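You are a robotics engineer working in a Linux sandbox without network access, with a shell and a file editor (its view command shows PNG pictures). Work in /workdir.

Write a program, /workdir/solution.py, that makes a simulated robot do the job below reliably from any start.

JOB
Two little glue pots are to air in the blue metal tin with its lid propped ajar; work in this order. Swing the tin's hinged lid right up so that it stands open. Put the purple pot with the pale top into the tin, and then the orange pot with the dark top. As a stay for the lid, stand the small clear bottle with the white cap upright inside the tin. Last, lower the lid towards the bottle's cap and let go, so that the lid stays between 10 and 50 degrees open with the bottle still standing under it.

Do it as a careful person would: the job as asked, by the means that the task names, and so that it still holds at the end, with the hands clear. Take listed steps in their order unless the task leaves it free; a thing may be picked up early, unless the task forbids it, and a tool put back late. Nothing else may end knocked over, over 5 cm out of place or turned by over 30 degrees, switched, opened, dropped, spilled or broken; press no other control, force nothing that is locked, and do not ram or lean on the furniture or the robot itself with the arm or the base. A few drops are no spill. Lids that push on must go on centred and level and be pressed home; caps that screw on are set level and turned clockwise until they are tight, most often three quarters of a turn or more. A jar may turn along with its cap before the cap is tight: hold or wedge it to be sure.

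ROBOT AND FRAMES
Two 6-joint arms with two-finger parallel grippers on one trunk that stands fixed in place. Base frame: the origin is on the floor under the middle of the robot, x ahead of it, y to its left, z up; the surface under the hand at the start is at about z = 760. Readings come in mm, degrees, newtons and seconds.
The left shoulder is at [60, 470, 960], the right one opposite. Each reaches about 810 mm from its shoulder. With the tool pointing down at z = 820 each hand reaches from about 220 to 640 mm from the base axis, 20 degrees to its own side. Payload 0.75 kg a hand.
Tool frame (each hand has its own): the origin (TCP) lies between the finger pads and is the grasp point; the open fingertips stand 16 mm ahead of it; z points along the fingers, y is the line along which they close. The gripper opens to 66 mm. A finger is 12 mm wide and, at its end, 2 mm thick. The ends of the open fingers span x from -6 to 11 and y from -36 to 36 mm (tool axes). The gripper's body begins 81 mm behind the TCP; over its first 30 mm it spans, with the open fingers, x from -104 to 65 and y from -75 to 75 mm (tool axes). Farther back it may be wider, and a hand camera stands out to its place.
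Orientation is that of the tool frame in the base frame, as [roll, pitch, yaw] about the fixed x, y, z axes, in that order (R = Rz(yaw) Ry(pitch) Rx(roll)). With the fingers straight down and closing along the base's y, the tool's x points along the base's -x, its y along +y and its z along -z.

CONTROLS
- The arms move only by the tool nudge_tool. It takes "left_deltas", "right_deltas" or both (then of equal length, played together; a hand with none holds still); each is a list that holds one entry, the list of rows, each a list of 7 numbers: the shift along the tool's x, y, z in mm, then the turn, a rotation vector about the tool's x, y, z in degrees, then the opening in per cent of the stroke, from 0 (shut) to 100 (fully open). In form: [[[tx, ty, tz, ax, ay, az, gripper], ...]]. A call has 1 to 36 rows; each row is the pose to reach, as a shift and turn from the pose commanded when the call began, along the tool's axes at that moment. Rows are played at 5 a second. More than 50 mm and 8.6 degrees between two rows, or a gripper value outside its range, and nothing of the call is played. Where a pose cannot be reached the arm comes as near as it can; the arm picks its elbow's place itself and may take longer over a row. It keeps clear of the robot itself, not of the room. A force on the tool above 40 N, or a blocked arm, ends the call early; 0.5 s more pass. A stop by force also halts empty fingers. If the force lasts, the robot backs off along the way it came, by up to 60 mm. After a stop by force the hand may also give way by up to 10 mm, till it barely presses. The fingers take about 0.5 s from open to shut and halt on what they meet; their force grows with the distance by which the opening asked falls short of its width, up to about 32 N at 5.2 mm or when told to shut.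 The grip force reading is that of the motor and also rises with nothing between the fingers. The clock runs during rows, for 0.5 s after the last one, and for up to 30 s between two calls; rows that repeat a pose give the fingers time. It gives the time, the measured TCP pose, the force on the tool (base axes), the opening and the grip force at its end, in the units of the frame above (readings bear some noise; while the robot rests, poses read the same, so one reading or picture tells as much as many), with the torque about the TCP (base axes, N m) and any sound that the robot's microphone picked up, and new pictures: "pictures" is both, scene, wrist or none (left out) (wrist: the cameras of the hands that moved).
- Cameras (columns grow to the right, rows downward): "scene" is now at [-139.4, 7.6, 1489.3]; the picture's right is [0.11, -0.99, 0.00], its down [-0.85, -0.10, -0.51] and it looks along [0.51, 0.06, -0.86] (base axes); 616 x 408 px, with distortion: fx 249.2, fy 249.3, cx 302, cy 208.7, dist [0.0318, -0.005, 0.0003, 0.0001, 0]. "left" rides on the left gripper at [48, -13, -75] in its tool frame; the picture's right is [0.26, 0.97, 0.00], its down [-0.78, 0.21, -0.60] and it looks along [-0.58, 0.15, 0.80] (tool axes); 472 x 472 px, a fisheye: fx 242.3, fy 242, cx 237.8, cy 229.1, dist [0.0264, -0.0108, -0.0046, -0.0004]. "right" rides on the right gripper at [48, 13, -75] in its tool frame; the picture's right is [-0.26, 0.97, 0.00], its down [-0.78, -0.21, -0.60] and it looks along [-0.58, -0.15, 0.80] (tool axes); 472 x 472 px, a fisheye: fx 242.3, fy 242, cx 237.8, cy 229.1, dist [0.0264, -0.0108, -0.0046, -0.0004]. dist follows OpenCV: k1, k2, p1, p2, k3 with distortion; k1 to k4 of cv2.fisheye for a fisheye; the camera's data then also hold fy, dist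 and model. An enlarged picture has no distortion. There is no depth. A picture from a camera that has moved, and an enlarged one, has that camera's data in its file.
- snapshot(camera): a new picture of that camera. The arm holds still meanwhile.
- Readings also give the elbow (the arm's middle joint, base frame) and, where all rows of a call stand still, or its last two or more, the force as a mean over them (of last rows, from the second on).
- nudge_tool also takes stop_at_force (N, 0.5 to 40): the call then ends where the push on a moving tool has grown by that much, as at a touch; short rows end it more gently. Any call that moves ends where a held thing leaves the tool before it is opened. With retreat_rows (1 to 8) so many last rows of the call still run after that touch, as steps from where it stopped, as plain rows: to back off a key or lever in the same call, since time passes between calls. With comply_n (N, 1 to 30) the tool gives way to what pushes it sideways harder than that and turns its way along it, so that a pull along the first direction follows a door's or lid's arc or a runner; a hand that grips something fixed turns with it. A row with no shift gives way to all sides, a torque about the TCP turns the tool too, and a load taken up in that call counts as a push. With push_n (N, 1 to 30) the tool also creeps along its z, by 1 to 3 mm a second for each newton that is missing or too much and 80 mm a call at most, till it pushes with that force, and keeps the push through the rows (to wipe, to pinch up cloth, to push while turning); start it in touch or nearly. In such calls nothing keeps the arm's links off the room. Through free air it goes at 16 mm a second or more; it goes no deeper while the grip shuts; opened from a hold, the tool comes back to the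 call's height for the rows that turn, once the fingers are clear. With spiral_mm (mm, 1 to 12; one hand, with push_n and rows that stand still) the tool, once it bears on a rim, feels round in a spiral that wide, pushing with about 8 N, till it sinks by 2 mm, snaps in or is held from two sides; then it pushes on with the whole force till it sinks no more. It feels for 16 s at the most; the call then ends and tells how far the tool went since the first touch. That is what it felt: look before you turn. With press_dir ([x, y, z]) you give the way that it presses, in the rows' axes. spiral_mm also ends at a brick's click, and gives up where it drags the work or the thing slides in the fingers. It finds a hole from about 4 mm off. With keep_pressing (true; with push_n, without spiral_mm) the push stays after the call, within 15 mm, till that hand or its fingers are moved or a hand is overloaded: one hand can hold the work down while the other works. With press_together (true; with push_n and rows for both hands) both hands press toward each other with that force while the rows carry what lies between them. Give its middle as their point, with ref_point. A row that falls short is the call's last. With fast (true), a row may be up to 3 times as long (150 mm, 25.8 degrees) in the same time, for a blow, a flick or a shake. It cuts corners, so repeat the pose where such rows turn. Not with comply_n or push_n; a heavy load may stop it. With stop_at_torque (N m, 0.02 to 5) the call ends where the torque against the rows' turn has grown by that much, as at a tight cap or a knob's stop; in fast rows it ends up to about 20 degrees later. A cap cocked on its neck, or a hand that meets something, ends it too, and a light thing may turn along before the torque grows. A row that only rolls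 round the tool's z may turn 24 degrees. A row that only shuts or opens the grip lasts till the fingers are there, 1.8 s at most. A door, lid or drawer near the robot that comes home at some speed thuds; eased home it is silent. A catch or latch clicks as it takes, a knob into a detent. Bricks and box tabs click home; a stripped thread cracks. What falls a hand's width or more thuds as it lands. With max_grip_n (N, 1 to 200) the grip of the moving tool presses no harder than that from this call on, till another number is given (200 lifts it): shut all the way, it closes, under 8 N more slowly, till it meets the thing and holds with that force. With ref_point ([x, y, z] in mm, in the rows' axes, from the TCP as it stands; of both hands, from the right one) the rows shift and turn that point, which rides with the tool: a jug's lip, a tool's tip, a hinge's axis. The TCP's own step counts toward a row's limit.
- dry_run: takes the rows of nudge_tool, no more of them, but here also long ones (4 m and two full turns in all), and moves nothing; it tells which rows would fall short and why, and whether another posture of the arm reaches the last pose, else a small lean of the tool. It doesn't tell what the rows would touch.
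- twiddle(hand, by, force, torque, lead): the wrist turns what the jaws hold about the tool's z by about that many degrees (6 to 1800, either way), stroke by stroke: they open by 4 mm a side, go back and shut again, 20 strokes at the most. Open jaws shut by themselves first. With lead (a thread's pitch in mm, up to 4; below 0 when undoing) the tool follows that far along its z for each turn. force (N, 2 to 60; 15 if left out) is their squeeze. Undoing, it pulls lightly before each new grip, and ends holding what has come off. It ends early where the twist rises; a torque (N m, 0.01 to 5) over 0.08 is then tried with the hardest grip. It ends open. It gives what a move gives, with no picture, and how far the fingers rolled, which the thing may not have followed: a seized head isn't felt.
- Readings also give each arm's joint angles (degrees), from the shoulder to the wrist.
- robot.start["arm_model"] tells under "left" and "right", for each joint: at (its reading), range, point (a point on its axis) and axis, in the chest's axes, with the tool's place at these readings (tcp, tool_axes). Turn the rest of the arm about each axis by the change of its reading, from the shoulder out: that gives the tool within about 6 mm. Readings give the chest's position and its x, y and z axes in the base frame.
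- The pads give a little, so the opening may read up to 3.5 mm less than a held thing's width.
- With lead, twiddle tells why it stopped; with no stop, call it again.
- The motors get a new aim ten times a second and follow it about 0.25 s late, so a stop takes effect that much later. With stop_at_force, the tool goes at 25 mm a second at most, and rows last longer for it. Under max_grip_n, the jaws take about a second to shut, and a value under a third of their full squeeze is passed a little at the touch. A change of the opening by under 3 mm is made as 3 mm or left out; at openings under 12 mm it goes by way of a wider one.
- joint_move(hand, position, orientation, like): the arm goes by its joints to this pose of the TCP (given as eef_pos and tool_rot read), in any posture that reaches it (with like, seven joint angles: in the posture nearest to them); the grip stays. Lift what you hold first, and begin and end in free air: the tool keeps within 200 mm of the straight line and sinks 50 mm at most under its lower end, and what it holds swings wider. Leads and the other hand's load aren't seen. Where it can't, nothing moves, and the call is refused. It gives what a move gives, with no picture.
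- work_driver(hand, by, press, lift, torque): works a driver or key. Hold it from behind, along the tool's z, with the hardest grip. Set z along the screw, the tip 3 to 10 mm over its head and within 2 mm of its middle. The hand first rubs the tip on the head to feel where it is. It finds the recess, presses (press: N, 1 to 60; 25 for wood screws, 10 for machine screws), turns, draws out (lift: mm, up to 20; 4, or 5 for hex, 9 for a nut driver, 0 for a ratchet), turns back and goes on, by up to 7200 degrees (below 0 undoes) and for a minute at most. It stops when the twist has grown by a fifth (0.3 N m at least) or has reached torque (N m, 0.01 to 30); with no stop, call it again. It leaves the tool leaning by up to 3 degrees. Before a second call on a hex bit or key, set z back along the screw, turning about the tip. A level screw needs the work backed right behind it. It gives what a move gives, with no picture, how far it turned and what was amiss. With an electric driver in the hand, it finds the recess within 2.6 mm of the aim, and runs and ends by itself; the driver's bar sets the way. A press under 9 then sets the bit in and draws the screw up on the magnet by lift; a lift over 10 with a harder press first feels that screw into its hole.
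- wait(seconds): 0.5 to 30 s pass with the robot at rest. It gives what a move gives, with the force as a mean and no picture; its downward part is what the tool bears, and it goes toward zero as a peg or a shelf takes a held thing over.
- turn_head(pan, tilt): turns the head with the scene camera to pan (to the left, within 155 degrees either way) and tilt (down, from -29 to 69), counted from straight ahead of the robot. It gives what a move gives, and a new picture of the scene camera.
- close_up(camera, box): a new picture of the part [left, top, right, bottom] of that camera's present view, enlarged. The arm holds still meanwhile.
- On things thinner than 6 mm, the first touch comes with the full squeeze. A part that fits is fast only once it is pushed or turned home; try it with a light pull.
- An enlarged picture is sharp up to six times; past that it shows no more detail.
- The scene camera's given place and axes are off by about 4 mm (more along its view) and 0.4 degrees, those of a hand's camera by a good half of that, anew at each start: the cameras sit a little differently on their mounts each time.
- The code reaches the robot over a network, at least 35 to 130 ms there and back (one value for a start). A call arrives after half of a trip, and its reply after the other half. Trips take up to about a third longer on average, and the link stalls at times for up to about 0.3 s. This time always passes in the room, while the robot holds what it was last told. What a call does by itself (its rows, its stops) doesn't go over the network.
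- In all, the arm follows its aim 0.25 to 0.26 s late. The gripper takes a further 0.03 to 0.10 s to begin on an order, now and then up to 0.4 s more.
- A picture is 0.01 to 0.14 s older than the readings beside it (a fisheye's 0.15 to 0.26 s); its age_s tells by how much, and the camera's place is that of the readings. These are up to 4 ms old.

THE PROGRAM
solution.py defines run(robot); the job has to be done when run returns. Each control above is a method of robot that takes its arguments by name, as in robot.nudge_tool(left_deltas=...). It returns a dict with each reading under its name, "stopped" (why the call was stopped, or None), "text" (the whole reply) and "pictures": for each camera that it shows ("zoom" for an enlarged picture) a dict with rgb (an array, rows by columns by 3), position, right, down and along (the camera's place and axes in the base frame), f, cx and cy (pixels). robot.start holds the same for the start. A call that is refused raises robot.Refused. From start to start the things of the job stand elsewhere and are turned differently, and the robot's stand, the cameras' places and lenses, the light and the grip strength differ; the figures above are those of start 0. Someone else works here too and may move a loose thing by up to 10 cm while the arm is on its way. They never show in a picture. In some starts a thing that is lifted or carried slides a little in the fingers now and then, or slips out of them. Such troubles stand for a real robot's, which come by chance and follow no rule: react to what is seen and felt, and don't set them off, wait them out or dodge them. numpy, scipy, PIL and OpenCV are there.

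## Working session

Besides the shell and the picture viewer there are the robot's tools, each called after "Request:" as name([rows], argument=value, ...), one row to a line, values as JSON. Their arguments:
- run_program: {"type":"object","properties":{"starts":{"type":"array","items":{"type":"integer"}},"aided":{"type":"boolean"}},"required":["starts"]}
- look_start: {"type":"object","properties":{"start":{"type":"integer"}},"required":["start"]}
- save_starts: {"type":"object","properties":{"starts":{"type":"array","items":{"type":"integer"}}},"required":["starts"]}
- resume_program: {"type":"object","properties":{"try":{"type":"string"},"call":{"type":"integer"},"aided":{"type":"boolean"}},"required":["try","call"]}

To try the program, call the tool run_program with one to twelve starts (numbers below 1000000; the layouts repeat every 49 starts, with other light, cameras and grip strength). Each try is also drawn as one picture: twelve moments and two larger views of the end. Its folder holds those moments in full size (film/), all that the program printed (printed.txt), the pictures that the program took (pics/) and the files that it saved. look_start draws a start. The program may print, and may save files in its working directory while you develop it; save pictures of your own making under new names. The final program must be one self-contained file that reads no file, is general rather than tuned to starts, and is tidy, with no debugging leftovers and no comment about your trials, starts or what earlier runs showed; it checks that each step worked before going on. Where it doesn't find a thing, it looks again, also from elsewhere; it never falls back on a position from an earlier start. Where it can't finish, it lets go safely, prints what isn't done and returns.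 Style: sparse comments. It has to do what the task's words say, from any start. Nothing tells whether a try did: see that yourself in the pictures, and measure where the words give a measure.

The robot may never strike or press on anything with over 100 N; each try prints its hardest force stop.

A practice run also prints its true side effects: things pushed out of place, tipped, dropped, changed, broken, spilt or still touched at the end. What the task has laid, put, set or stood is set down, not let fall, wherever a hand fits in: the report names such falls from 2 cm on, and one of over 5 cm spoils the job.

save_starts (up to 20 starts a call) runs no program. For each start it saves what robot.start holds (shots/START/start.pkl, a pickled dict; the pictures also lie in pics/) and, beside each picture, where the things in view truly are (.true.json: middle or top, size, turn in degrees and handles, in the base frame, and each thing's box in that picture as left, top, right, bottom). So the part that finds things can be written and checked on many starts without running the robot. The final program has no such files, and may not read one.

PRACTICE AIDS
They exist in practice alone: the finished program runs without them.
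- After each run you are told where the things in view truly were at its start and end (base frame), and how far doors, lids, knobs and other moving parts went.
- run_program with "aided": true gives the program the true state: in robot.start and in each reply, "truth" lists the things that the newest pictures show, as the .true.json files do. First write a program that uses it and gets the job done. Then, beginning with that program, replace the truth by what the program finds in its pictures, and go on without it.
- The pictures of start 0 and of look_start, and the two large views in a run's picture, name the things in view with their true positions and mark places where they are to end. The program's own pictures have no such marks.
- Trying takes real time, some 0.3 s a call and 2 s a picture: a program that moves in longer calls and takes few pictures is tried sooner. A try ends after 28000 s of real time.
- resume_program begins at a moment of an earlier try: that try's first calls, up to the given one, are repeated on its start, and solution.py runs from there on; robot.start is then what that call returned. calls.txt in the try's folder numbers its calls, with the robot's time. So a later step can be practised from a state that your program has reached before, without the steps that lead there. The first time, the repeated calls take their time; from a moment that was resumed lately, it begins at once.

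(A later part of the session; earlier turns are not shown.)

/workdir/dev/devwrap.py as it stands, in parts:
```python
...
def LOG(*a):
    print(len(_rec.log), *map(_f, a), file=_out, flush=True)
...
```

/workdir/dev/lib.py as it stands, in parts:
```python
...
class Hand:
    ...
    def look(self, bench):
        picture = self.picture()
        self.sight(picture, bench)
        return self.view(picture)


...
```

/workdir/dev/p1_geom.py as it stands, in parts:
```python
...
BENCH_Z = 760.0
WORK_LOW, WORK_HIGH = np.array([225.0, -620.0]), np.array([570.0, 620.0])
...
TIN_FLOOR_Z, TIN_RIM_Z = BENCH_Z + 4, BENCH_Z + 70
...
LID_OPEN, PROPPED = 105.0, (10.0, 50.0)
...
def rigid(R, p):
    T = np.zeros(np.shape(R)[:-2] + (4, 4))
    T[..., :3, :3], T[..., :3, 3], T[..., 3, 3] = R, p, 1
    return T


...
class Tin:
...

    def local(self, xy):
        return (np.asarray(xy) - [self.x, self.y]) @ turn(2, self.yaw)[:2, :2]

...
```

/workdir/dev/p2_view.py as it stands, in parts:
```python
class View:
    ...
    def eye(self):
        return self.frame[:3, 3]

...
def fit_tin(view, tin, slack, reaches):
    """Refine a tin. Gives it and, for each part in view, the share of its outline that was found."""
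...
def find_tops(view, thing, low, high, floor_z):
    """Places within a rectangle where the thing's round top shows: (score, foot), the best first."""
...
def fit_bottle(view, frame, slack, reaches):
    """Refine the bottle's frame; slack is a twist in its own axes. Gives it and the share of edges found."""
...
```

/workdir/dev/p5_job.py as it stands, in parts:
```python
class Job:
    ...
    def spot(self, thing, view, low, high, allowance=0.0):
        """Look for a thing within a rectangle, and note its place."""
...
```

```bash
cd /workdir/dev; cat p4_plan.py
```

```text
def chain(a, b):
    """Balls (x, y, z, radius) that fill a tapering rod."""
    a, b = np.array(a, float), np.array(b, float)
    length, along, balls = norm(b[:3] - a[:3]), 0.0, [a]
    while along < length:
        along += max(balls[-1][3], 3.5)
        balls.append(a + (b - a) * min(along / length, 1))
    return np.array(balls)


@cache
def hand_balls(side, opening):
    """Balls round the hand in the tool's frame, with room for error."""
    camera_y = 15 if side == "right" else -15
    parts = [[(56, camera_y, -82, 20), (35, camera_y, -85, 18), (-85, 0, -118, 39), (-50, 0, -115, 32)],
             chain((-13, -60, -93, 23), (-13, 60, -93, 23)), chain((19, -60, -93, 23), (19, 60, -93, 23)),
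             chain((0, 0, -125, 40), (0, 0, -HAND_LENGTH, 42))]
    for sign in (-1, 1):
        tip, root = sign * (opening / 2 + 1), sign * (opening / 2 + 11.5)
        parts += [chain((-0.3, tip, 14.5, 2), (-7, root, -42, 14)), chain((6.9, tip, 14.5, 2), (12, root, -42, 14)),
                  [(20, root, -46, 15), (-14, root, -56, 16), (3, root, -68, 27)]]
    return np.concatenate(parts)


def solid(frame, low, high, rounding=0.0):
    """A box, grown sideways by rounding: its inverse frame, middle, half size and rounding."""
    low, high = np.array(low, float), np.array(high, float)
    return np.linalg.inv(frame), (low + high) / 2, (high - low) / 2, rounding


def distance_to(points, middle, half, rounding):
    q = np.abs(points - middle) - half
    flat = np.hypot(np.maximum(q[..., 0], 0), np.maximum(q[..., 1], 0)) - rounding
    flat += np.minimum(np.maximum(q[..., 0], q[..., 1]), 0)
    return np.hypot(np.maximum(flat, 0), np.maximum(q[..., 2], 0)) + np.minimum(np.maximum(flat, q[..., 2]), 0)


def room_solids(tin):
    """The bench, the robot's deck, and what stands behind the work."""
    far = 3000
    boxes = [((-far, -far, 0), (far, far, BENCH_Z)), ((-far, -far, 0), (150, far, BENCH_Z + 80)),
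             ((520, -far, 0), (far, far, BENCH_Z + 40)), ((660, -far, 0), (far, far, BENCH_Z + 130)),
             ((545, -far, 0), (far, tin.y - 290, far)), ((520, tin.y + 170, 0), (far, far, BENCH_Z + 80))]
    return [solid(np.eye(4), *box) for box in boxes]


def wall_solids(tin):
    walls = []
    for axis, side in grid([0, 1], [0, 1]):
        box = TIN_BOX.copy()
        box[1 - side, axis] = box[side, axis] + (2 - 4 * side)
        walls.append(solid(tin.body(), *box))
    return walls


def lid_solids(tin, angle=None):
    return [solid(tin.lid(angle), *box) for box in (LID_BOX, TAB_BOX)]


def risks(hand, poses, opening, solids, load=None, least_radius=0.0):
    """For each pose, how near it comes to things and to the arm's limits; infinite where it will not do."""
    shape, poses = np.shape(poses)[:-1], np.reshape(poses, (-1, 6))
    joints, elbow, wrist = hand.posture(poses)
    slack = np.c_[np.minimum(joints - JOINT_RANGE[0], JOINT_RANGE[1] - joints) * 2, REACH - norm(wrist - hand.shoulder)]
    risk = np.exp(-np.maximum(slack, 0) / 12).sum(1)
    risk[(slack < 0).any(1)] = np.inf
    some = np.flatnonzero(np.isfinite(risk))
    balls = hand_balls(hand.side, round(opening))
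    balls = balls if load is None else np.concatenate([balls, load])
    shares, thickness = np.transpose(FOREARM_BALLS)
    arm = wrist[some, None] + shares[:, None] * (elbow - wrist)[some, None]
    points = np.concatenate([apply(tool_frame(poses[some]), balls[:, :3]), arm], 1)
    radii = np.maximum(np.r_[balls[:, 3], thickness], least_radius)
    for into, *size in solids:
        gaps = distance_to(apply(into if into.ndim == 2 else into[some], points), *size) - radii
        clear = gaps.min(1) > 0
        near = (np.maximum(gaps, 0) / np.clip(radii / 2 + 3, 4, 12)).min(1)
        risk[some] += np.where(clear, 3 * np.exp(-near), np.inf)
        some, points = some[clear], points[clear]
    return risk.reshape(shape)


def route(hand, start, goal, opening, solids, load=None):
    """Corners of a clear path from start to goal, and its toll. A load keeps its lean and stays low."""
    def risk(poses):
        return risks(hand, poses, opening, solids, load, TRAVEL_RADIUS)

    path = unwound(hand.shoulder, [start, goal])
    straight = risk(polyline(path, 15))
    if straight.max() < min(max(straight[0], straight[-1]) + 0.5, 20):
        return path, norm((path[1] - path[0]) * POSE_SCALE) * (1 + 1.5 * straight.mean())
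    random, rounds = np.random.default_rng(0), 0
    for attempt in range(8):
        spread = np.array([90, 90, 70, 40, 25 * (load is None), 0]) * (0.4 if rounds else 1 + attempt / 5)
        count = 250 if rounds else 700 * (1 + attempt)
        line = polyline(path, 10)
        nodes = line[random.integers(len(line), size=count)] + spread * random.random((count, 1)) * random.normal(size=(count, 6))
        nodes = np.concatenate([path, nodes[risk(nodes) < 8]])
        near = cKDTree(nodes * POSE_SCALE).query(nodes * POSE_SCALE, min(9, len(nodes)))[1]
        pairs = np.r_[np.c_[np.repeat(near[:, 0], near.shape[1]), near.ravel()], grid(*[np.arange(len(path))] * 2)]
        a, b = np.unique(np.sort(pairs[pairs[:, 0] != pairs[:, 1]]), axis=0).T
        lengths = norm((nodes[b] - nodes[a]) * POSE_SCALE)
        counts = (lengths // 18 + 1).astype(int)
        edge = np.repeat(np.arange(len(a)), counts)
        share = (np.arange(len(edge)) - (np.cumsum(counts) - counts)[edge] + 0.5) / counts[edge]
        poses = nodes[a[edge]] + share[:, None] * (nodes[b] - nodes[a])[edge]
        toll = 1 + 1.5 * risk(poses) + (load is not None) * np.maximum(poses[:, 2] - path[[0, -1], 2].max(), 0) / 30
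        cost = np.bincount(edge, toll) * lengths / counts + 5
        free = np.isfinite(cost)
        graph = csr_matrix((cost[free], (a[free], b[free])), shape=(len(nodes),) * 2)
        total, before = dijkstra(graph, False, len(path) - 1, return_predecessors=True)
        if np.isfinite(total[0]):
            order = [0]
            while before[order[-1]] >= 0:
                order.append(before[order[-1]])
            path, least, rounds = nodes[order], total[0], rounds + 1
        if rounds == 3 or (attempt == 2 and not rounds):
            break
    if not rounds:
        raise Trouble(f"no clear way for the {hand.side} hand")
    return path, least


def unwound(shoulder, poses):
    """The same poses with headings that do not wind the wrist up between them."""
    poses = np.array(poses, float)
    outward = bearing(poses[..., :3] - shoulder)
    poses[..., 3] = outward + wrap(poses[..., 3] - outward)
    return poses


def polyline(corners, spacing):
    """Poses after the first corner, through the others, about so many millimetres apart."""
    steps = np.diff(corners, axis=0)
    along = np.r_[0, np.cumsum(np.maximum(norm(steps[:, :3]), norm(steps[:, 3:]) * 3) + 1e-6)]
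    at = np.linspace(0, along[-1], int(along[-1] / spacing) + 2)[1:]
    return np.transpose([np.interp(at, along, column) for column in np.transpose(corners)])


@dataclass
class Swing:
    """A way of moving the lid with the fingertips at the sides of its tab, about which they pivot."""
    hand: Hand
    flip: int
    tilt: float
    angles: np.ndarray = None
    leans: np.ndarray = None
    cost: float = np.inf

    def pose(self, tin, angle, lean=None, out=0.0):
        if lean is None:
            order = np.argsort(self.angles)
            lean = np.interp(angle, self.angles[order], self.leans[order])
        at = apply(tin.lid(angle), [np.add(TAB_PINCH, [0, out, 0])])[..., 0, :]
        return pose_with(TIP - [0, 0, 5], at, tin.yaw + 90 * self.flip, self.flip * lean, self.tilt)

    def way_in(self, tin, angle, lean=None):
        """From the pose for looking at the tab to the pose for pinching it."""
        beside = self.pose(tin, angle, lean, out=10)
        return np.array([backed(beside, TAB_VIEW), backed(beside, TAB_VIEW / 2), beside, self.pose(tin, angle, lean)])

    def plan(self, tin, end, solids):
        """Choose the lean at each angle so that the arm stays clear and moves smoothly."""
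        angles = np.linspace(tin.angle, end, int(abs(end - tin.angle) / 5) + 2)
        leans = np.arange(-84.0, 100, 4)
        angle, lean = grid(angles, leans).T
        poses, askew = self.pose(tin, angle, lean), np.abs(lean + angle - 90)
        solids = solids + wall_solids(tin)

        def plate(angle):
            return [solid(tin.lid(angle), LID_BOX[0], LID_BOX[1] - [0, 5, 0])]

        cost = risks(self.hand, poses, TAB_WIDTH, solids + plate(angle)) + (np.maximum(askew - 60, 0) / 35) ** 2
        cost = np.where(askew > 128, np.inf, cost).reshape(len(angles), -1)
        for k in (0, -1):
            cost[k] += 3 * risks(self.hand, self.way_in(tin, angles[k], leans), FULL_OPENING, solids + plate(angles[k])).max(0)
        joints = self.hand.posture(poses)[0].reshape(len(angles), len(leans), 6)
        total, trail = cost[0], []
        for k in range(1, len(angles)):
            swept = np.abs(joints[k][:, None] - joints[k - 1]).max(-1)
            pivot = (leans[:, None] + angles[k]) - (leans + angles[k - 1])
            options = total + (swept / 14) ** 2 + (pivot / 14) ** 2 + np.where(swept > 28, np.inf, 0)
            trail.append(options.argmin(1))
            total = options.min(1) + cost[k]
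        picks = [total.argmin()]
        for back in trail[::-1]:
            picks.append(back[picks[-1]])
        cost = total.min() / len(angles) + (self.tilt / 6) ** 2 + 0.2 * (self.flip * leans[picks].mean() < 0)
        return replace(self, angles=angles, leans=leans[picks[::-1]], cost=cost)


def plan_swings(hands, tin, end, solids):
    """All the ways there are of taking the lid to an angle, the best first."""
    swings = []
    for hand in hands:
        away = np.sign(tin.local(hand.shoulder[:2])[0])
        swings += [Swing(hand, flip, tilt * away * flip).plan(tin, end, solids) for flip in (1, -1) for tilt in (0, 4, 8)]
    return sorted((swing for swing in swings if np.isfinite(swing.cost)), key=lambda swing: swing.cost)


@dataclass
class Stances:
    """Ways down to a grip on a thing, each with the thing's foot and a cost."""
    feet: np.ndarray
    ways: np.ndarray
    costs: np.ndarray

    def __getitem__(self, index):
        return Stances(self.feet[index], self.ways[index], self.costs[index])

    def leaning(self, lean):
        return self[self.ways[:, 0, 4] == lean]


def stances(hand, thing, feet, in_tin, solids):
    opening, rise = (RELEASE_OPENING, 85) if in_tin else (FULL_OPENING, 45 + thing.height / 4)
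    index, heading, lean = grid(np.arange(len(feet)), np.arange(0, 360, 15), CARRY_LEANS).T
    feet = feet[index.astype(int)]
    poses = unwound(hand.shoulder, thing.pose(feet, heading, lean))
    risk = risks(hand, poses, opening, solids)
    feet, poses, risk = (part[np.isfinite(risk)] for part in (feet, poses, risk))
    awkward = (poses[:, 4] / 30) ** 2 + (hand.posture(poses)[0][:, 5] / 130) ** 2
    near, options = shifted(poses, z=8), []
    for far in [shifted(near, z=rise)] + [backed(near, rise)] * (not in_tin):
        ways = np.stack([far, (2 * far + near) / 3, (far + 2 * near) / 3, near, poses], 1)
        worst = np.maximum(risks(hand, far, opening, solids, None, TRAVEL_RADIUS), risks(hand, ways[:, 1:3], opening, solids).max(1))
        options.append((feet, ways, np.maximum(risk, worst) + awkward))
    found = Stances(*map(np.concatenate, zip(*options)))
    return found[np.isfinite(found.costs)]


@dataclass
class Carry:
    hand: Hand
    take: Stances
    leave: Stances
    cost: float


def pair_up(hand, takes, leaves):
    """For each lean, the take and the leave that go best together."""
    carries = []
    for lean in CARRY_LEANS:
        a, b = takes.leaning(lean), leaves.leaning(lean)
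        total = a.costs[:, None] + b.costs + (np.subtract.outer(a.ways[:, 0, 3], b.ways[:, 0, 3]) / 100) ** 2
        if np.isfinite(total).any():
            i, j = np.unravel_index(total.argmin(), total.shape)
            carries.append(Carry(hand, a[i], b[j], total[i, j]))
    return carries


def plan_carries(hands, thing, solids, tin_feet, bench_feet):
    """Ways of getting a thing into the tin, or else to a place from where it can be, the best first."""
    takes = {hand: stances(hand, thing, thing.foot[None], False, solids) for hand in hands}
    leaves = {hand: stances(hand, thing, tin_feet, True, solids) for hand in hands}
    carries = [carry for hand in hands for carry in pair_up(hand, takes[hand], leaves[hand])]
    if min((carry.cost for carry in carries), default=np.inf) > 9:
        for foot in bench_feet:
            stops = {hand: stances(hand, thing, foot[None], False, solids) for hand in hands}
            onward = min((c.cost for hand in hands for c in pair_up(hand, stops[hand], leaves[hand])), default=np.inf)
            extra = onward + 3 + norm(foot - thing.foot) / 200
            carries += [replace(c, cost=c.cost + extra) for hand in hands for c in pair_up(hand, takes[hand], stops[hand])]
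    return sorted((carry for carry in carries if np.isfinite(carry.cost)), key=lambda carry: carry.cost)


def viewpoint(hands, target, solids):
    """The hand and pose from which a place is best seen from above."""
    back, heading, lean = grid([170, 220, 270], np.arange(0, 360, 30), [-30, -10, 10, 30]).T
    options = []
    for hand in hands:
        poses = pose_with(np.c_[np.full(len(back), 10), 0 * back, back], target, heading, lean)
        eyes = (tool_frame(poses) @ hand.mount)[:, :3, 3]
        cost = risks(hand, poses, FULL_OPENING, solids, None, 25) + norm(eyes[:, :2] - target[:2]) / 60 + back / 200
        options.append((cost.min(), hand, poses[cost.argmin()]))
    cost, hand, pose = min(options, key=lambda option: option[0])
    return (hand, pose) if np.isfinite(cost) else (None, None)
```

```bash
cd /workdir/dev; cat p5_job.py; cat devwrap.py; cat dev.sh mk.sh
```

```text
class Job:
    """Looks, does the first step that is still open, and looks again."""

    def __init__(self, robot):
        self.head = Head(robot)
        self.hands = [Hand(robot, side) for side in ("right", "left")]
        self.things = job_things()
        self.bottle = self.things[-1]
        self.tin = self.bench = None
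        self.way_out = {}

    def prepare(self):
        """Map the bench and learn where cameras and fingertips truly are."""
        for hand in self.hands:
            hand.jump(hand.rest)
        self.head.turn(0, 55)
        tiles = [self.head.zoom_picture(grid([215, 505], [y - 170, y + 170], [BENCH_Z])) for y in (-440, -145, 145, 440)]
        self.bench = BenchMap([self.head.view(tile) for tile in tiles])
        for hand in self.hands:
            side, pictures = np.sign(hand.shoulder[1]), []
            for x, y, z, swivel, lean in SIGHTING_POSES:
                heading = bearing(np.array([x, side * y]) - hand.shoulder[:2]) - side * swivel
                hand.follow([(x, side * y, z, heading, lean, 0)], 25)
                pictures.append(hand.picture())
                hand.sight(pictures[-1], self.bench)
            hand.follow([hand.rest], 25)
            if len(hand.sightings) < 3 or not hand.find_fingertips(pictures):
                raise Trouble(f"the {hand.side} hand could not find its bearings")
        calibrate_scene(self.head, self.hands, self.bench)
        self.bench = BenchMap([self.head.view(tile) for tile in tiles])

    def surroundings(self, without=None):
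        known = [thing for thing in self.things if thing is not without and thing.foot is not None]
        return room_solids(self.tin) + [thing.solid() for thing in known]

    def solids(self, without=None):
        return wall_solids(self.tin) + lid_solids(self.tin) + self.surroundings(without)

    def travel(self, hand, goal):
        hand.follow(route(hand, hand.pose, goal, FULL_OPENING, self.solids())[0])

    def move_tin(self, tin):
        for thing in self.things:
            if thing.stowed:
                thing.foot = apply(tin.body() @ np.linalg.inv(self.tin.body()), [thing.foot])[0]
        self.tin = tin

    def resting_angle(self):
        """The lid's angle when it lies on the near edge of the bottle's cap."""
        out = HINGE_Y - self.tin.local(self.bottle.foot[:2])[1] - self.bottle.top_radius
        return float(np.degrees(np.arctan2(TIN_FLOOR_Z + self.bottle.height - HINGE_Z, out)))

    def tin_zoom(self, tin, margin):
        corners = [apply(tin.body(), grid(*TIN_BOX.T)), apply(tin.lid(), grid(*LID_BOX.T))]
        return self.head.zoom(np.concatenate(corners)[:, None] + grid([-margin, margin], [-margin, margin], [0]))

    def tin_candidates(self):
        """Views with guesses of the tin in them, the likeliest first."""
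        if self.tin:
            yield self.tin_zoom(self.tin, 30), [self.tin]
            angles = [0.0, LID_OPEN] + ([self.resting_angle()] if self.bottle.stowed else [])
            states = [replace(self.tin, angle=angle) for angle in angles]
            view = self.tin_zoom(states[1], 120)
            yield view, states + [guess for state in states for guess in shifted_tin_guesses(view, state)]
        for guess in shut_tin_guesses(self.head.whole()):
            view = self.tin_zoom(guess, 50)
            yield view, [with_tab_in_front(view, guess)]

    def find_tin(self):
        for view, guesses in self.tin_candidates():
            fits = [fit_tin(view, guess, [20, 20, 10, 10 if guess.angle > 3 else 0.01], (14, 8, 4, 2)) for guess in guesses]
            tin, shares = max(fits, key=lambda fit: fit[1].get("all", 0))
            LOG("scene tin", tin, shares)
            if shares.get("all", 0) > 0.6 and shares.get("lid", 0) > 0.6:
                return self.move_tin(tin)
        raise Trouble("the tin was not found")

    def check_tin(self, hand):
        """Measure the tin afresh from a hand's camera."""
        view = hand.look(self.bench)
        tin, shares = fit_tin(view, self.tin, [3, 3, 1, 1.5 if self.tin.angle > 3 else 0.01], (5, 3, 1.5))
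        LOG("wrist tin", tin, shares)
        if shares.get("all", 0) < 0.5:
            raise Trouble("the tin is not where it was")
        self.move_tin(tin)

    def spot(self, thing, view, low, high, allowance=0.0):
        """Look for a thing within a rectangle, and note its place."""
        for score, foot in find_tops(view, thing, np.maximum(low, WORK_LOW), np.minimum(high, WORK_HIGH), BENCH_Z):
            top = foot + [0, 0, thing.height]
            rivals = [other for other in self.things if other is not thing and other.foot is not None]
            taken = any(norm(np.diff(view.project([top, other.foot + [0, 0, other.height]]), axis=0))
                        < 10 * view.pixels_per_mm(top) for other in rivals)
            LOG("spot", thing.name, score, foot, taken)
            if score > thing.least_score - allowance and not taken:
                thing.foot = foot
                return True
        return False

    def check_thing(self, thing, hand, radius):
        """Measure a thing afresh from a hand's camera."""
        near = thing.foot[:2]
        if not self.spot(thing, hand.look(self.bench), near - radius, near + radius, 0.2):
            thing.foot, thing.stowed = None, False
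            raise Trouble(f"the {thing.name} is not where it should be")

    def find_from_head(self, thing):
        places = [] if thing.foot is None else [thing.foot[:2]]
        places += [np.array([380, self.tin.y + dy]) for dy in sorted((-330, -110, 110, 330), reverse=thing is self.bottle)]
        for place in places:
            low, high = place - [160, 130], place + [160, 130]
            view = self.head.zoom(grid(*zip(low - 20, high + 20), [BENCH_Z + thing.height]))
            if self.spot(thing, view, low, high):
                return True
            if thing.foot is not None and self.hidden(thing, view.eye):
                return True
        return False

    def hidden(self, thing, eye):
        top = thing.hull()[12:]
        return any(behind_box(box, *(apply(np.linalg.inv(frame), p) for p in ([eye], top))).any()
                   for frame, box in ((self.tin.body(), TIN_BOX), (self.tin.lid(), LID_BOX)))

    def find_from_hands(self, thing):
        """Look behind and into the tin, and then along the bench."""
        thing.foot = None
        for dx, dy in (0, 0), (40, -190), (40, 190), (-170, 0), (0, -350), (0, 350):
            target = np.array([self.tin.x + dx, self.tin.y + dy, BENCH_Z])
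            hand, pose = viewpoint(self.hands, target, self.solids())
            if hand:
                self.travel(hand, pose)
                found = self.spot(thing, hand.look(self.bench), target[:2] - 160, target[:2] + 160)
                self.travel(hand, hand.rest)
                if found:
                    return True
        return False

    def survey(self):
        self.find_tin()
        for thing in self.things:
            if not thing.stowed and not self.find_from_head(thing) and not self.find_from_hands(thing):
                raise Trouble(f"the {thing.name} was not found")

    def swing_lid(self, end):
        for swing in plan_swings(self.hands, self.tin, end, self.surroundings())[:6]:
            hand = swing.hand
            with suppress(Trouble):
                path, _ = route(hand, hand.pose, swing.way_in(self.tin, self.tin.angle)[0], FULL_OPENING, self.solids())
                break
        else:
            raise Trouble("no hand can move the lid")
        LOG("swing", hand.side, swing.flip, swing.tilt, swing.leans, swing.cost)
        hand.follow(path)
        self.check_tin(hand)
        way = swing.way_in(self.tin, self.tin.angle)
        self.way_out[hand] = way[::-1]
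        hand.follow(way[:3], 8)
        hand.settle()
        self.check_tin(hand)
        way = swing.way_in(self.tin, self.tin.angle)
        hand.follow(way[2:], 3, in_air=False)
        LOG("at tab", hand.miss())
        if norm(hand.miss()) > 4.5:
            raise Trouble("the fingers did not get to the tab")
        hand.grasp(TAB_WIDTH, 15)
        end = end if end > 90 else self.resting_angle()
        stages = np.linspace(self.tin.angle, end + np.sign(self.tin.angle - end) * 3, 9)
        for angles, spacing in [(np.linspace(a, b, 5)[1:], 7) for a, b in zip(stages, stages[1:])] + [(np.array([end]), 2)]:
            hand.follow(swing.pose(self.tin, angles), spacing, in_air=spacing > 2)
            LOG("lid", angles[-1], hand.miss(), hand.opening)
        self.tin = replace(self.tin, angle=LID_OPEN if end > 90 else end)
        self.way_out[hand] = swing.way_in(self.tin, end)[::-1]

    def tin_feet(self, thing):
        """Free places on the tin's floor; those for the bottle give a safe angle of the lid."""
        ys = np.arange(-54, 19 if thing is self.bottle else 55, 18)
        return self.free(thing, apply(self.tin.body(), grid(np.arange(-90, 91, 22.5), ys, [TIN_FLOOR_Z])))

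    def bench_feet(self, thing):
        feet = grid(np.arange(275, 480, 40), self.tin.y + np.arange(-300, 301, 40), [BENCH_Z])
        return self.free(thing, feet[(self.tin.outside_by(feet[:, :2]) > 45) & self.bench.is_bare(feet)])

    def free(self, thing, feet):
        others = [other.foot for other in self.things if other is not thing and other.foot is not None]
        return feet[np.all([norm(feet - foot) > 48 for foot in others], 0)]

    def choose_carry(self, thing):
        solids, feet = self.solids(thing), self.tin_feet(thing)
        if thing is not self.bottle:
            later = plan_carries(self.hands, self.bottle, self.solids(self.bottle), self.tin_feet(self.bottle), [])
            kept = later[0].leave.feet if later else apply(self.tin.body(), [(0, -18, TIN_FLOOR_Z)])
            feet = feet[norm(feet - kept) > 48]
        best, least = None, np.inf
        for carry in plan_carries(self.hands, thing, solids, feet, self.bench_feet(thing))[:6]:
            if carry.cost + 1 < least:
                with suppress(Trouble):
                    hand, over_take = carry.hand, carry.take.ways[0]
                    there, _ = route(hand, hand.pose, over_take, FULL_OPENING, self.solids())
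                    onward, toll = route(hand, over_take, carry.leave.ways[0], 2 * THING_RADIUS, solids, thing.load(over_take[4]))
                    if carry.cost + toll / 300 < least:
                        best, least = (carry, there, onward), carry.cost + toll / 300
        if best is None:
            raise Trouble(f"no hand can get the {thing.name} into the tin")
        return best

    def carry(self, thing):
        carry, there, onward = self.choose_carry(thing)
        hand, take, leave = carry.hand, carry.take, carry.leave
        LOG("carry", thing.name, hand.side, carry.cost, take.ways[[0, -1]], leave.ways[-1], len(onward), onward[:, 2].max())
        hand.follow(there)
        self.check_thing(thing, hand, 12)
        way = shifted(take.ways, *(thing.foot - take.feet))
        self.way_out[hand] = way[::-1]
        hand.follow(way[:-1], 10)
        hand.settle()
        self.check_thing(thing, hand, 6)
        way = shifted(take.ways, *(thing.foot - take.feet))
        hand.follow(way[-2:], 3, in_air=False)
        LOG("at thing", hand.miss())
        if norm(hand.miss()) > 5:
            raise Trouble(f"the fingers did not get round the {thing.name}")
        hand.grasp(2 * THING_RADIUS, thing.grip_force)
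        LOG("width", hand.opening)
        hand.follow(way[-2::-1], 8)
        self.way_out[hand] = []
        thing.foot = None
        hand.follow(onward, 15)
        before = self.tin
        self.check_tin(hand)
        into_tin = self.tin.outside_by(leave.feet[:2]) < 0
        foot = apply(self.tin.body() @ np.linalg.inv(before.body()), [leave.feet])[0] if into_tin else leave.feet
        way = shifted(leave.ways, *(foot - leave.feet))
        self.way_out[hand] = way[::-1]
        hand.follow(way[:3], 10)
        hand.settle(2)
        hand.follow(way[3:], 4, in_air=False)
        LOG("at floor", hand.miss(), hand.opening)
        hand.release(RELEASE_OPENING)
        thing.foot, thing.stowed = foot, into_tin
        self.leave(hand)
        self.check_thing(thing, hand, 15)

    def leave(self, hand):
        """Let go and back out the way the hand came in."""
        if hand.grip < 50:
            hand.release(FULL_OPENING if hand.opening > 42 else RELEASE_OPENING)
        way = self.way_out.pop(hand, [])
        if len(way):
            hand.follow(way[norm(way[:, :3] - hand.frame()[:3, 3]).argmin():], 8, in_air=False)
        if hand.grip < 100:
            hand.release(FULL_OPENING)

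    def clear_hands(self):
        for hand in self.hands:
            self.leave(hand)
            if not np.allclose(hand.pose, hand.rest, atol=0.1):
                self.travel(hand, hand.rest)

    def left_to_do(self):
        waiting = [thing for thing in self.things if not thing.stowed]
        propped = self.tin and not waiting and PROPPED[0] < self.tin.angle < PROPPED[1]
        steps = [(f"put the {thing.name} into the tin", partial(self.carry, thing)) for thing in waiting]
        if propped:
            return []
        if not self.tin or self.tin.angle < 95:
            steps.insert(0, ("open the lid", partial(self.swing_lid, LID_OPEN - 2.5)))
        return steps + [("lower the lid onto the bottle", lambda: self.swing_lid(self.resting_angle()))]

    def work(self):
        self.prepare()
        for _ in range(9):
            try:
                self.clear_hands()
                self.survey()
                steps = self.left_to_do()
                if not steps:
                    return
                print("Next:", steps[0][0])
                steps[0][1]()
            except Trouble as trouble:
                print("Trouble:", trouble)
        self.clear_hands()


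def run(robot):
    job = Job(robot)
    job.work()
    print("Not done:", [name for name, _ in job.left_to_do()])


import pickle as _pickle, traceback as _tb
np.set_printoptions(precision=1, suppress=True, linewidth=200)
_real_run = run
_out = open('log.txt', 'w')
_rec = None
def _f(v):
    if isinstance(v, (float, np.floating)): return f'{v:.2f}'
    if isinstance(v, dict): return ' '.join(f'{k}={x:.2f}' for k, x in sorted(v.items()))
    if isinstance(v, Tin): return f'Tin({v.x:.1f},{v.y:.1f},{v.yaw:.1f},{v.angle:.1f})'
    return str(v).replace('\n', '')
def LOG(*a):
    print(len(_rec.log), *map(_f, a), file=_out, flush=True)
_print = print
def print(*a, **k):
    _print(*a, **k)
    if 'file' not in k: _print(len(_rec.log), '>>', *a, file=_out, flush=True)
class _Rec:
    def __init__(s, robot):
        s._r = robot; s.start = robot.start; s.Refused = robot.Refused; s.log = []; s.last = None
    def __getattr__(s, name):
        f = getattr(s._r, name)
        def call(**k):
            r = f(**k); s.log.append((name, k, r))
            extra = [l for l in r.get('text', '').split('\n') if not l.startswith(('left_', 'right_', 'time_s', 'chest', 'head ')) and 'times;' not in l and 'joints allow' not in l and 'taken' not in l and l.strip()]
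            if extra: LOG('  #', name, extra)
            for t in r.get('truth') or []:
                if t['name'] in ('cash tin', 'cash tin lid', 'uv glue pot', 'frame glue pot', 'alcohol bottle'):
                    s.last = s.last or {}
                    v = (t.get('now'),) if t['name'] == 'cash tin lid' else (t['centre'], t['yaw'] if t['name'] == 'cash tin' else '', t.get('tilt'))
                    if s.last.get(t['name']) != v: LOG('  T', t['name'], *v)
                    s.last[t['name']] = v
            return r
        return call
def run(robot):
    global _rec
    _rec = _Rec(robot)
    try:
        _real_run(_rec)
    except Exception:
        _tb.print_exc(); _tb.print_exc(file=_out)
    _out.flush()
    _pickle.dump((robot.start, _rec.log), open('log.pkl', 'wb'))
#!/bin/bash
cd /workdir/dev; ./mk.sh; cat lib.py devwrap.py > ../solution.py; python -m pyflakes ../solution.py 2>/dev/null; python -m py_compile ../solution.py
#!/bin/bash
# mk.sh: concatenate parts into lib.py (for offline use)
cd /workdir/dev; cat p[0-9]_*.py > lib.py
```

```bash
cd /workdir/dev; python - <<'EOF'
import re
s=open('p5_job.py').read()
s=s.replace('''            fits = [fit_tin(view, guess, [20, 20, 10, 10 if guess.angle > 3 else 0.01], (14, 8, 4, 2)) for guess in guesses]
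''','''            fits = [fit_tin(view, guess, [20, 20, 10, 10 if guess.is_ajar() else 0.01], (14, 8, 4, 2)) for guess in guesses]
''')
s=s.replace('''[3, 3, 1, 1.5 if self.tin.angle > 3 else 0.01]''','''[3, 3, 1, 1.5 if self.tin.is_ajar() else 0.01]''')
s=s.replace('''        for score, foot in find_tops(view, thing, np.maximum(low, WORK_LOW), np.minimum(high, WORK_HIGH), BENCH_Z):
''','''        floor_z = TIN_FLOOR_Z if thing.stowed else BENCH_Z
        for score, foot in find_tops(view, thing, np.maximum(low, WORK_LOW), np.minimum(high, WORK_HIGH), floor_z):
''')
s=s.replace('''        near = thing.foot[:2]
        if not self.spot(thing, hand.look(self.bench), near - radius, near + radius, 0.2):
''','''        near, view = thing.foot[:2], hand.look(self.bench)
        if thing is self.bottle:
            frame, share = fit_bottle(view, rigid(np.eye(3), thing.foot), [5, 5, 1, 0.01, 0.01, 0.01], (radius / 2 + 2, 3, 1.5))
            LOG("bottle fit", share, frame[:3, 3], thing.foot)
            if share > 0.62:
                thing.foot = np.r_[frame[:2, 3], thing.foot[2]]
                return
        if not self.spot(thing, view, near - radius, near + radius, 0.2):
''')
open('p5_job.py','w').write(s)
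s=open('p1_geom.py').read()
s=s.replace('''    def local(self, xy):''','''    def is_ajar(self):
        return 0.5 < self.angle < LID_OPEN - 0.5

    def local(self, xy):''')
open('p1_geom.py','w').write(s)
EOF
./dev.sh; ls /workdir/runs | tail -5
```

```text
011_start72
011_start77
011_start88
011_start97
013_start3
```

Request:
run_program(starts=[8,12,14,17,20,33], aided=true)

```text
start 8: the program ran to its end; ended at 368 s after 189 calls; force stops 0; side effects: none; picture: runs/014_start8/film.png
truly, at the start (base frame, mm): cash tin lid middle [429.0, -72.0, 832.0], turned to -0.0 degrees (shut 0.0, open 105.0); uv glue pot middle [412.0, -400.0, 769.0], turned 52.0 degrees; cash tin middle [428.0, -73.0, 795.0], turned 136.0 degrees; frame glue pot middle [415.0, -280.0, 769.0], turned -76.0 degrees; alcohol bottle middle [403.0, 125.0, 808.0], turned 67.0 degrees; lid middle [403.0, 125.0, 852.0], turned 67.0 degrees
truly, at the end (base frame, mm): cash tin lid middle [418.0, -85.0, 861.0], turned to 19.3 degrees (shut 0.0, open 105.0); uv glue pot middle [432.0, -69.0, 773.0], turned 52.0 degrees; cash tin middle [421.0, -82.0, 795.0], turned 137.0 degrees; frame glue pot middle [452.0, -114.0, 773.0], turned 28.0 degrees; alcohol bottle middle [386.0, -25.0, 812.0], turned 82.0 degrees; nylon spudger middle [330.0, 650.0, 762.0], turned 90.0 degrees; opening pick middle [402.0, 650.0, 760.0], turned 90.0 degrees; uv curing lamp plug middle [565.0, 520.0, 802.0], turned 90.0 degrees; opening pick middle [402.0, 710.0, 760.0], turned 90.0 degrees; wireless charging pad plug middle [565.0, 370.0, 802.0], turned 90.0 degrees; steel screw dish middle [550.0, -400.0, 767.0], turned 90.0 degrees; ultrasonic bath plug middle [565.0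, 710.0, 802.0], turned 90.0 degrees
truly, parts that move: cash tin lid turns from 0 (shut) to 105 (open) degrees: -0 at the start, -0 to 105 on the way, 19.3 at the end; parts box lid turns from 0 (shut) to 150 (open) degrees: -0 at the start, -0 to -0 on the way, -0 at the end; blower bulb slides from 0 (shut) to 14 (open) mm: -0 at the start, -0 to -0 on the way, -0 at the end; purple tweezers leg turns from 0 (shut) to 1 (open) degrees: -0 at the start, -0 to -0 on the way, -0 at the end; black swivel cap turns from 0 (shut) to 360 (open) degrees: -2.8 at the start, -2.8 to -2.8 on the way, -2.8 at the end
Trouble: the tin was not found
Next: open the lid
Trouble: the fingers did not get to the tab
Next: open the lid
Next: put the purple pot into the tin
Next: put the orange pot into the tin
Next: put the bottle into the tin
Trouble: the fingers did not get round the bottle
Next: put the bottle into the tin
Next: lower the lid onto the bottle
Not done: []

start 12: the program ran to its end; ended at 400 s after 198 calls; force stops 0; side effects: none; picture: runs/014_start12/film.png
truly, at the start (base frame, mm): cash tin lid middle [445.0, -30.0, 832.0], turned to -0.0 degrees (shut 0.0, open 105.0); uv glue pot middle [473.0, -306.0, 769.0], turned -139.0 degrees; cash tin middle [445.0, -31.0, 795.0], turned 173.0 degrees; frame glue pot middle [432.0, -219.0, 769.0], turned 9.0 degrees; alcohol bottle middle [394.0, 111.0, 808.0], turned -148.0 degrees; lid middle [394.0, 111.0, 852.0], turned -149.0 degrees; screen heating plate plug middle [565.0, 220.0, 802.0], turned 90.0 degrees
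truly, at the end (base frame, mm): cash tin lid middle [445.0, -11.0, 857.0], turned to 16.8 degrees (shut 0.0, open 105.0); cash tin middle [445.0, -9.0, 795.0], turned 171.0 degrees; frame glue pot middle [358.0, 3.0, 773.0], turned 68.0 degrees; alcohol bottle middle [406.0, 31.0, 812.0], turned -151.0 degrees; nylon spudger middle [330.0, 650.0, 762.0], turned 90.0 degrees; opening pick middle [402.0, 650.0, 760.0], turned 90.0 degrees; uv curing lamp plug middle [565.0, 520.0, 802.0], turned 90.0 degrees; opening pick middle [402.0, 710.0, 760.0], turned 90.0 degrees; wireless charging pad plug middle [565.0, 370.0, 802.0], turned 90.0 degrees; steel screw dish middle [550.0, -400.0, 767.0], turned 90.0 degrees; ultrasonic bath plug middle [565.0, 710.0, 802.0], turned 90.0 degrees
truly, parts that move: cash tin lid turns from 0 (shut) to 105 (open) degrees: -0 at the start, -0 to 105 on the way, 16.8 at the end; parts box lid turns from 0 (shut) to 150 (open) degrees: -0 at the start, -0 to -0 on the way, -0 at the end; blower bulb slides from 0 (shut) to 14 (open) mm: -0 at the start, -0 to -0 on the way, -0 at the end; steel tweezers leg turns from 0 (shut) to 1 (open) degrees: -0 at the start, -0 to -0 on the way, -0 at the end; black swivel cap turns from 0 (shut) to 360 (open) degrees: -2.8 at the start, -2.8 to -2.8 on the way, -2.8 at the end; purple tweezers leg turns from 0 (shut) to 1 (open) degrees: -0 at the start, -0 to -0 on the way, -0 at the end; parts box latch turns from 0 (shut) to 80 (open) degrees: -0 at the start, -0 to -0 on the way, -0 at the end
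Next: open the lid
Next: put the purple pot into the tin
Next: put the orange pot into the tin
Trouble: the tin is not where it was
Next: put the orange pot into the tin
Next: put the bottle into the tin
Trouble: the fingers did not get round the bottle
Next: put the bottle into the tin
Next: lower the lid onto the bottle
Not done: []

start 14: the program ran to its end; ended at 164 s after 114 calls; force stops 0; side effects: none; picture: runs/014_start14/film.png
truly, at the start (base frame, mm): cash tin lid middle [452.0, -94.0, 832.0], turned to -0.0 degrees (shut 0.0, open 105.0); uv glue pot middle [462.0, -234.0, 769.0], turned -143.0 degrees; cash tin middle [452.0, -95.0, 795.0], turned -171.0 degrees; frame glue pot middle [421.0, -374.0, 769.0], turned 32.0 degrees; alcohol bottle middle [399.0, 111.0, 808.0], turned 27.0 degrees; lid middle [399.0, 111.0, 852.0], turned 26.0 degrees; screen heating plate plug middle [565.0, 220.0, 802.0], turned 90.0 degrees
truly, at the end (base frame, mm): cash tin lid middle [470.0, -213.0, 918.0], turned to 98.2 degrees (shut 0.0, open 105.0); uv glue pot middle [462.0, -234.0, 769.0], turned -143.0 degrees; cash tin middle [455.0, -114.0, 795.0], turned -171.0 degrees; frame glue pot middle [421.0, -374.0, 769.0], turned 32.0 degrees; alcohol bottle middle [399.0, 111.0, 808.0], turned 27.0 degrees; nylon spudger middle [330.0, 650.0, 762.0], turned 90.0 degrees; opening pick middle [402.0, 650.0, 760.0], turned 90.0 degrees; uv curing lamp plug middle [565.0, 520.0, 802.0], turned 90.0 degrees; wireless charging pad plug middle [565.0, 370.0, 802.0], turned 90.0 degrees; opening pick middle [402.0, 710.0, 760.0], turned 90.0 degrees; steel screw dish middle [550.0, -400.0, 767.0], turned 90.0 degrees
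truly, parts that move: cash tin lid turns from 0 (shut) to 105 (open) degrees: -0 at the start, -0 to 99.2 on the way, 98.2 at the end; parts box lid turns from 0 (shut) to 150 (open) degrees: -0 at the start, -0 to -0 on the way, -0 at the end; blower bulb slides from 0 (shut) to 14 (open) mm: -0 at the start, -0 to -0 on the way, -0 at the end
Next: open the lid
Trouble: the tin was not found
Trouble: the tin was not found
Trouble: the tin was not found
Trouble: the tin was not found
Trouble: the tin was not found
Trouble: the tin was not found
Trouble: the tin was not found
Trouble: the tin was not found
Not done: ['put the purple pot into the tin', 'put the orange pot into the tin', 'put the bottle into the tin', 'lower the lid onto the bottle']

start 17: the program ran to its end; ended at 236 s after 136 calls; force stops 0; side effects: none; picture: runs/014_start17/film.png
truly, at the start (base frame, mm): cash tin lid middle [428.0, -61.0, 832.0], turned to -0.0 degrees (shut 0.0, open 105.0); uv glue pot middle [436.0, -333.0, 769.0], turned 94.0 degrees; cash tin middle [427.0, -60.0, 795.0], turned 56.0 degrees; frame glue pot middle [303.0, -276.0, 769.0], turned 89.0 degrees; alcohol bottle middle [404.0, 141.0, 808.0], turned 68.0 degrees; lid middle [404.0, 141.0, 852.0], turned 68.0 degrees; screen heating plate plug middle [565.0, 220.0, 802.0], turned 90.0 degrees
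truly, at the end (base frame, mm): cash tin lid middle [337.0, 6.0, 916.0], turned to 105.0 degrees (shut 0.0, open 105.0); uv glue pot middle [525.0, -299.0, 769.0], turned 91.0 degrees; cash tin middle [427.0, -59.0, 795.0], turned 54.0 degrees; frame glue pot middle [303.0, -276.0, 769.0], turned 89.0 degrees; alcohol bottle middle [404.0, 141.0, 808.0], turned 68.0 degrees; nylon spudger middle [330.0, 650.0, 762.0], turned 90.0 degrees; opening pick middle [402.0, 650.0, 760.0], turned 90.0 degrees; uv curing lamp plug middle [565.0, 520.0, 802.0], turned 90.0 degrees; opening pick middle [402.0, 710.0, 760.0], turned 90.0 degrees; wireless charging pad plug middle [565.0, 370.0, 802.0], turned 90.0 degrees; steel screw dish middle [550.0, -400.0, 767.0], turned 90.0 degrees; ultrasonic bath plug middle [565.0, 710.0, 802.0], turned 90.0 degrees; lid middle [404.0, 141.0, 852.0], turned 68.0 degrees
truly, parts that move: cash tin lid turns from 0 (shut) to 105 (open) degrees: -0 at the start, -0 to 105 on the way, 105 at the end; parts box lid turns from 0 (shut) to 150 (open) degrees: -0 at the start, -0 to -0 on the way, -0 at the end; blower bulb slides from 0 (shut) to 14 (open) mm: -0 at the start, -0 to -0 on the way, -0 at the end; steel tweezers leg turns from 0 (shut) to 1 (open) degrees: -0 at the start, -0 to -0 on the way, -0 at the end
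Next: open the lid
Trouble: the right hand was stopped: stopped in row 7 (right hand): the held thing left the tool; the commanded pose is now the measured one
Next: open the lid
Trouble: the tin is not where it was
Next: open the lid
Trouble: the right hand was stopped: stopped in row 4 (right hand): the held thing left the tool; the commanded pose is now the measured one
Next: put the purple pot into the tin
Trouble: the purple pot is not where it should be
Next: put the purple pot into the tin
Trouble: no hand can get the purple pot into the tin
Next: put the purple pot into the tin
Trouble: no hand can get the purple pot into the tin
Next: put the purple pot into the tin
Trouble: no hand can get the purple pot into the tin
Next: put the purple pot into the tin
Trouble: no hand can get the purple pot into the tin
Next: put the purple pot into the tin
Trouble: no hand can get the purple pot into the tin
Not done: ['put the purple pot into the tin', 'put the orange pot into the tin', 'put the bottle into the tin', 'lower the lid onto the bottle']

start 20: the program ran to its end; ended at 397 s after 200 calls; force stops 0; side effects: none; picture: runs/014_start20/film.png
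truly, at the start (base frame, mm): cash tin lid middle [429.0, -17.0, 832.0], turned to -0.0 degrees (shut 0.0, open 105.0); uv glue pot middle [458.0, -316.0, 769.0], turned 35.0 degrees; cash tin middle [430.0, -18.0, 795.0], turned -116.0 degrees; frame glue pot middle [475.0, -204.0, 769.0], turned -108.0 degrees; alcohol bottle middle [390.0, 171.0, 808.0], turned 145.0 degrees; lid middle [390.0, 171.0, 852.0], turned 145.0 degrees
truly, at the end (base frame, mm): cash tin lid middle [427.0, -13.0, 862.0], turned to 19.8 degrees (shut 0.0, open 105.0); uv glue pot middle [414.0, -32.0, 773.0], turned 20.0 degrees; cash tin middle [424.0, -11.0, 795.0], turned -115.0 degrees; frame glue pot middle [419.0, 63.0, 773.0], turned -76.0 degrees; alcohol bottle middle [418.0, 13.0, 812.0], turned 146.0 degrees; nylon spudger middle [330.0, 700.0, 762.0], turned 90.0 degrees; uv curing lamp plug middle [565.0, 570.0, 802.0], turned 90.0 degrees; wireless charging pad plug middle [565.0, 420.0, 802.0], turned 90.0 degrees; opening pick middle [401.0, 700.0, 760.0], turned 90.0 degrees; opening pick middle [401.0, 760.0, 760.0], turned 90.0 degrees; steel screw dish middle [550.0, -350.0, 767.0], turned 90.0 degrees
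truly, parts that move: cash tin lid turns from 0 (shut) to 105 (open) degrees: -0 at the start, -0 to 105 on the way, 19.8 at the end; parts box lid turns from 0 (shut) to 150 (open) degrees: -0 at the start, -0 to -0 on the way, -0 at the end; blower bulb slides from 0 (shut) to 14 (open) mm: -0 at the start, -0 to -0 on the way, -0 at the end; steel tweezers leg turns from 0 (shut) to 1 (open) degrees: -0 at the start, -0 to -0 on the way, -0 at the end
Next: open the lid
Next: put the purple pot into the tin
Next: put the orange pot into the tin
Trouble: the fingers did not get round the orange pot
Next: put the orange pot into the tin
Next: put the bottle into the tin
Trouble: the fingers did not get round the bottle
Next: put the bottle into the tin
Next: lower the lid onto the bottle
Not done: []

start 33: the program ran to its end; ended at 410 s after 211 calls; force stops 2, the hardest at 40 N; side effects: none; picture: runs/014_start33/film.png
truly, at the start (base frame, mm): cash tin lid middle [443.0, 3.0, 832.0], turned to -0.0 degrees (shut 0.0, open 105.0); uv glue pot middle [345.0, -349.0, 769.0], turned 172.0 degrees; cash tin middle [442.0, 3.0, 795.0], turned 103.0 degrees; frame glue pot middle [344.0, -277.0, 769.0], turned 58.0 degrees; alcohol bottle middle [408.0, 177.0, 808.0], turned -51.0 degrees; lid middle [408.0, 177.0, 852.0], turned -51.0 degrees
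truly, at the end (base frame, mm): cash tin lid middle [428.0, -1.0, 861.0], turned to 19.1 degrees (shut 0.0, open 105.0); uv glue pot middle [443.0, -66.0, 773.0], turned -152.0 degrees; cash tin middle [432.0, -1.0, 795.0], turned 101.0 degrees; frame glue pot middle [450.0, -17.0, 773.0], turned 86.0 degrees; alcohol bottle middle [438.0, 65.0, 812.0], turned -54.0 degrees; nylon spudger middle [330.0, 700.0, 762.0], turned 90.0 degrees; uv curing lamp plug middle [565.0, 570.0, 802.0], turned 90.0 degrees; wireless charging pad plug middle [565.0, 420.0, 802.0], turned 90.0 degrees; opening pick middle [402.0, 700.0, 760.0], turned 90.0 degrees; opening pick middle [402.0, 760.0, 760.0], turned 90.0 degrees; steel screw dish middle [550.0, -350.0, 767.0], turned 90.0 degrees
truly, parts that move: cash tin lid turns from 0 (shut) to 105 (open) degrees: -0 at the start, -0 to 105 on the way, 19.1 at the end; parts box lid turns from 0 (shut) to 150 (open) degrees: -0 at the start, -0 to -0 on the way, -0 at the end; blower bulb slides from 0 (shut) to 14 (open) mm: -0 at the start, -0 to -0 on the way, -0 at the end; purple tweezers leg turns from 0 (shut) to 1 (open) degrees: -0 at the start, -0 to -0 on the way, -0 at the end; black swivel cap turns from 0 (shut) to 360 (open) degrees: -2.8 at the start, -2.8 to -2.8 on the way, -2.8 at the end; steel tweezers leg turns from 0 (shut) to 1 (open) degrees: -0 at the start, -0 to -0 on the way, -0 at the end
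Next: open the lid
Trouble: the fingers did not get to the tab
Next: open the lid
Trouble: the tin is not where it was
Next: open the lid
Trouble: the left hand was stopped: stopped in row 6 (left hand): the force on the tool passed its limit at 40 N (the readings are from after the stop); the commanded pose is now the measured one
Next: open the lid
Next: put the purple pot into the tin
Next: put the orange pot into the tin
Next: put the bottle into the tin
Next: lower the lid onto the bottle
Trouble: the right hand was stopped: stopped in row 6 (right hand): the force on the tool passed its limit at 40 N (the readings are from after the stop); the commanded pose is now the measured one
Not done: []
```

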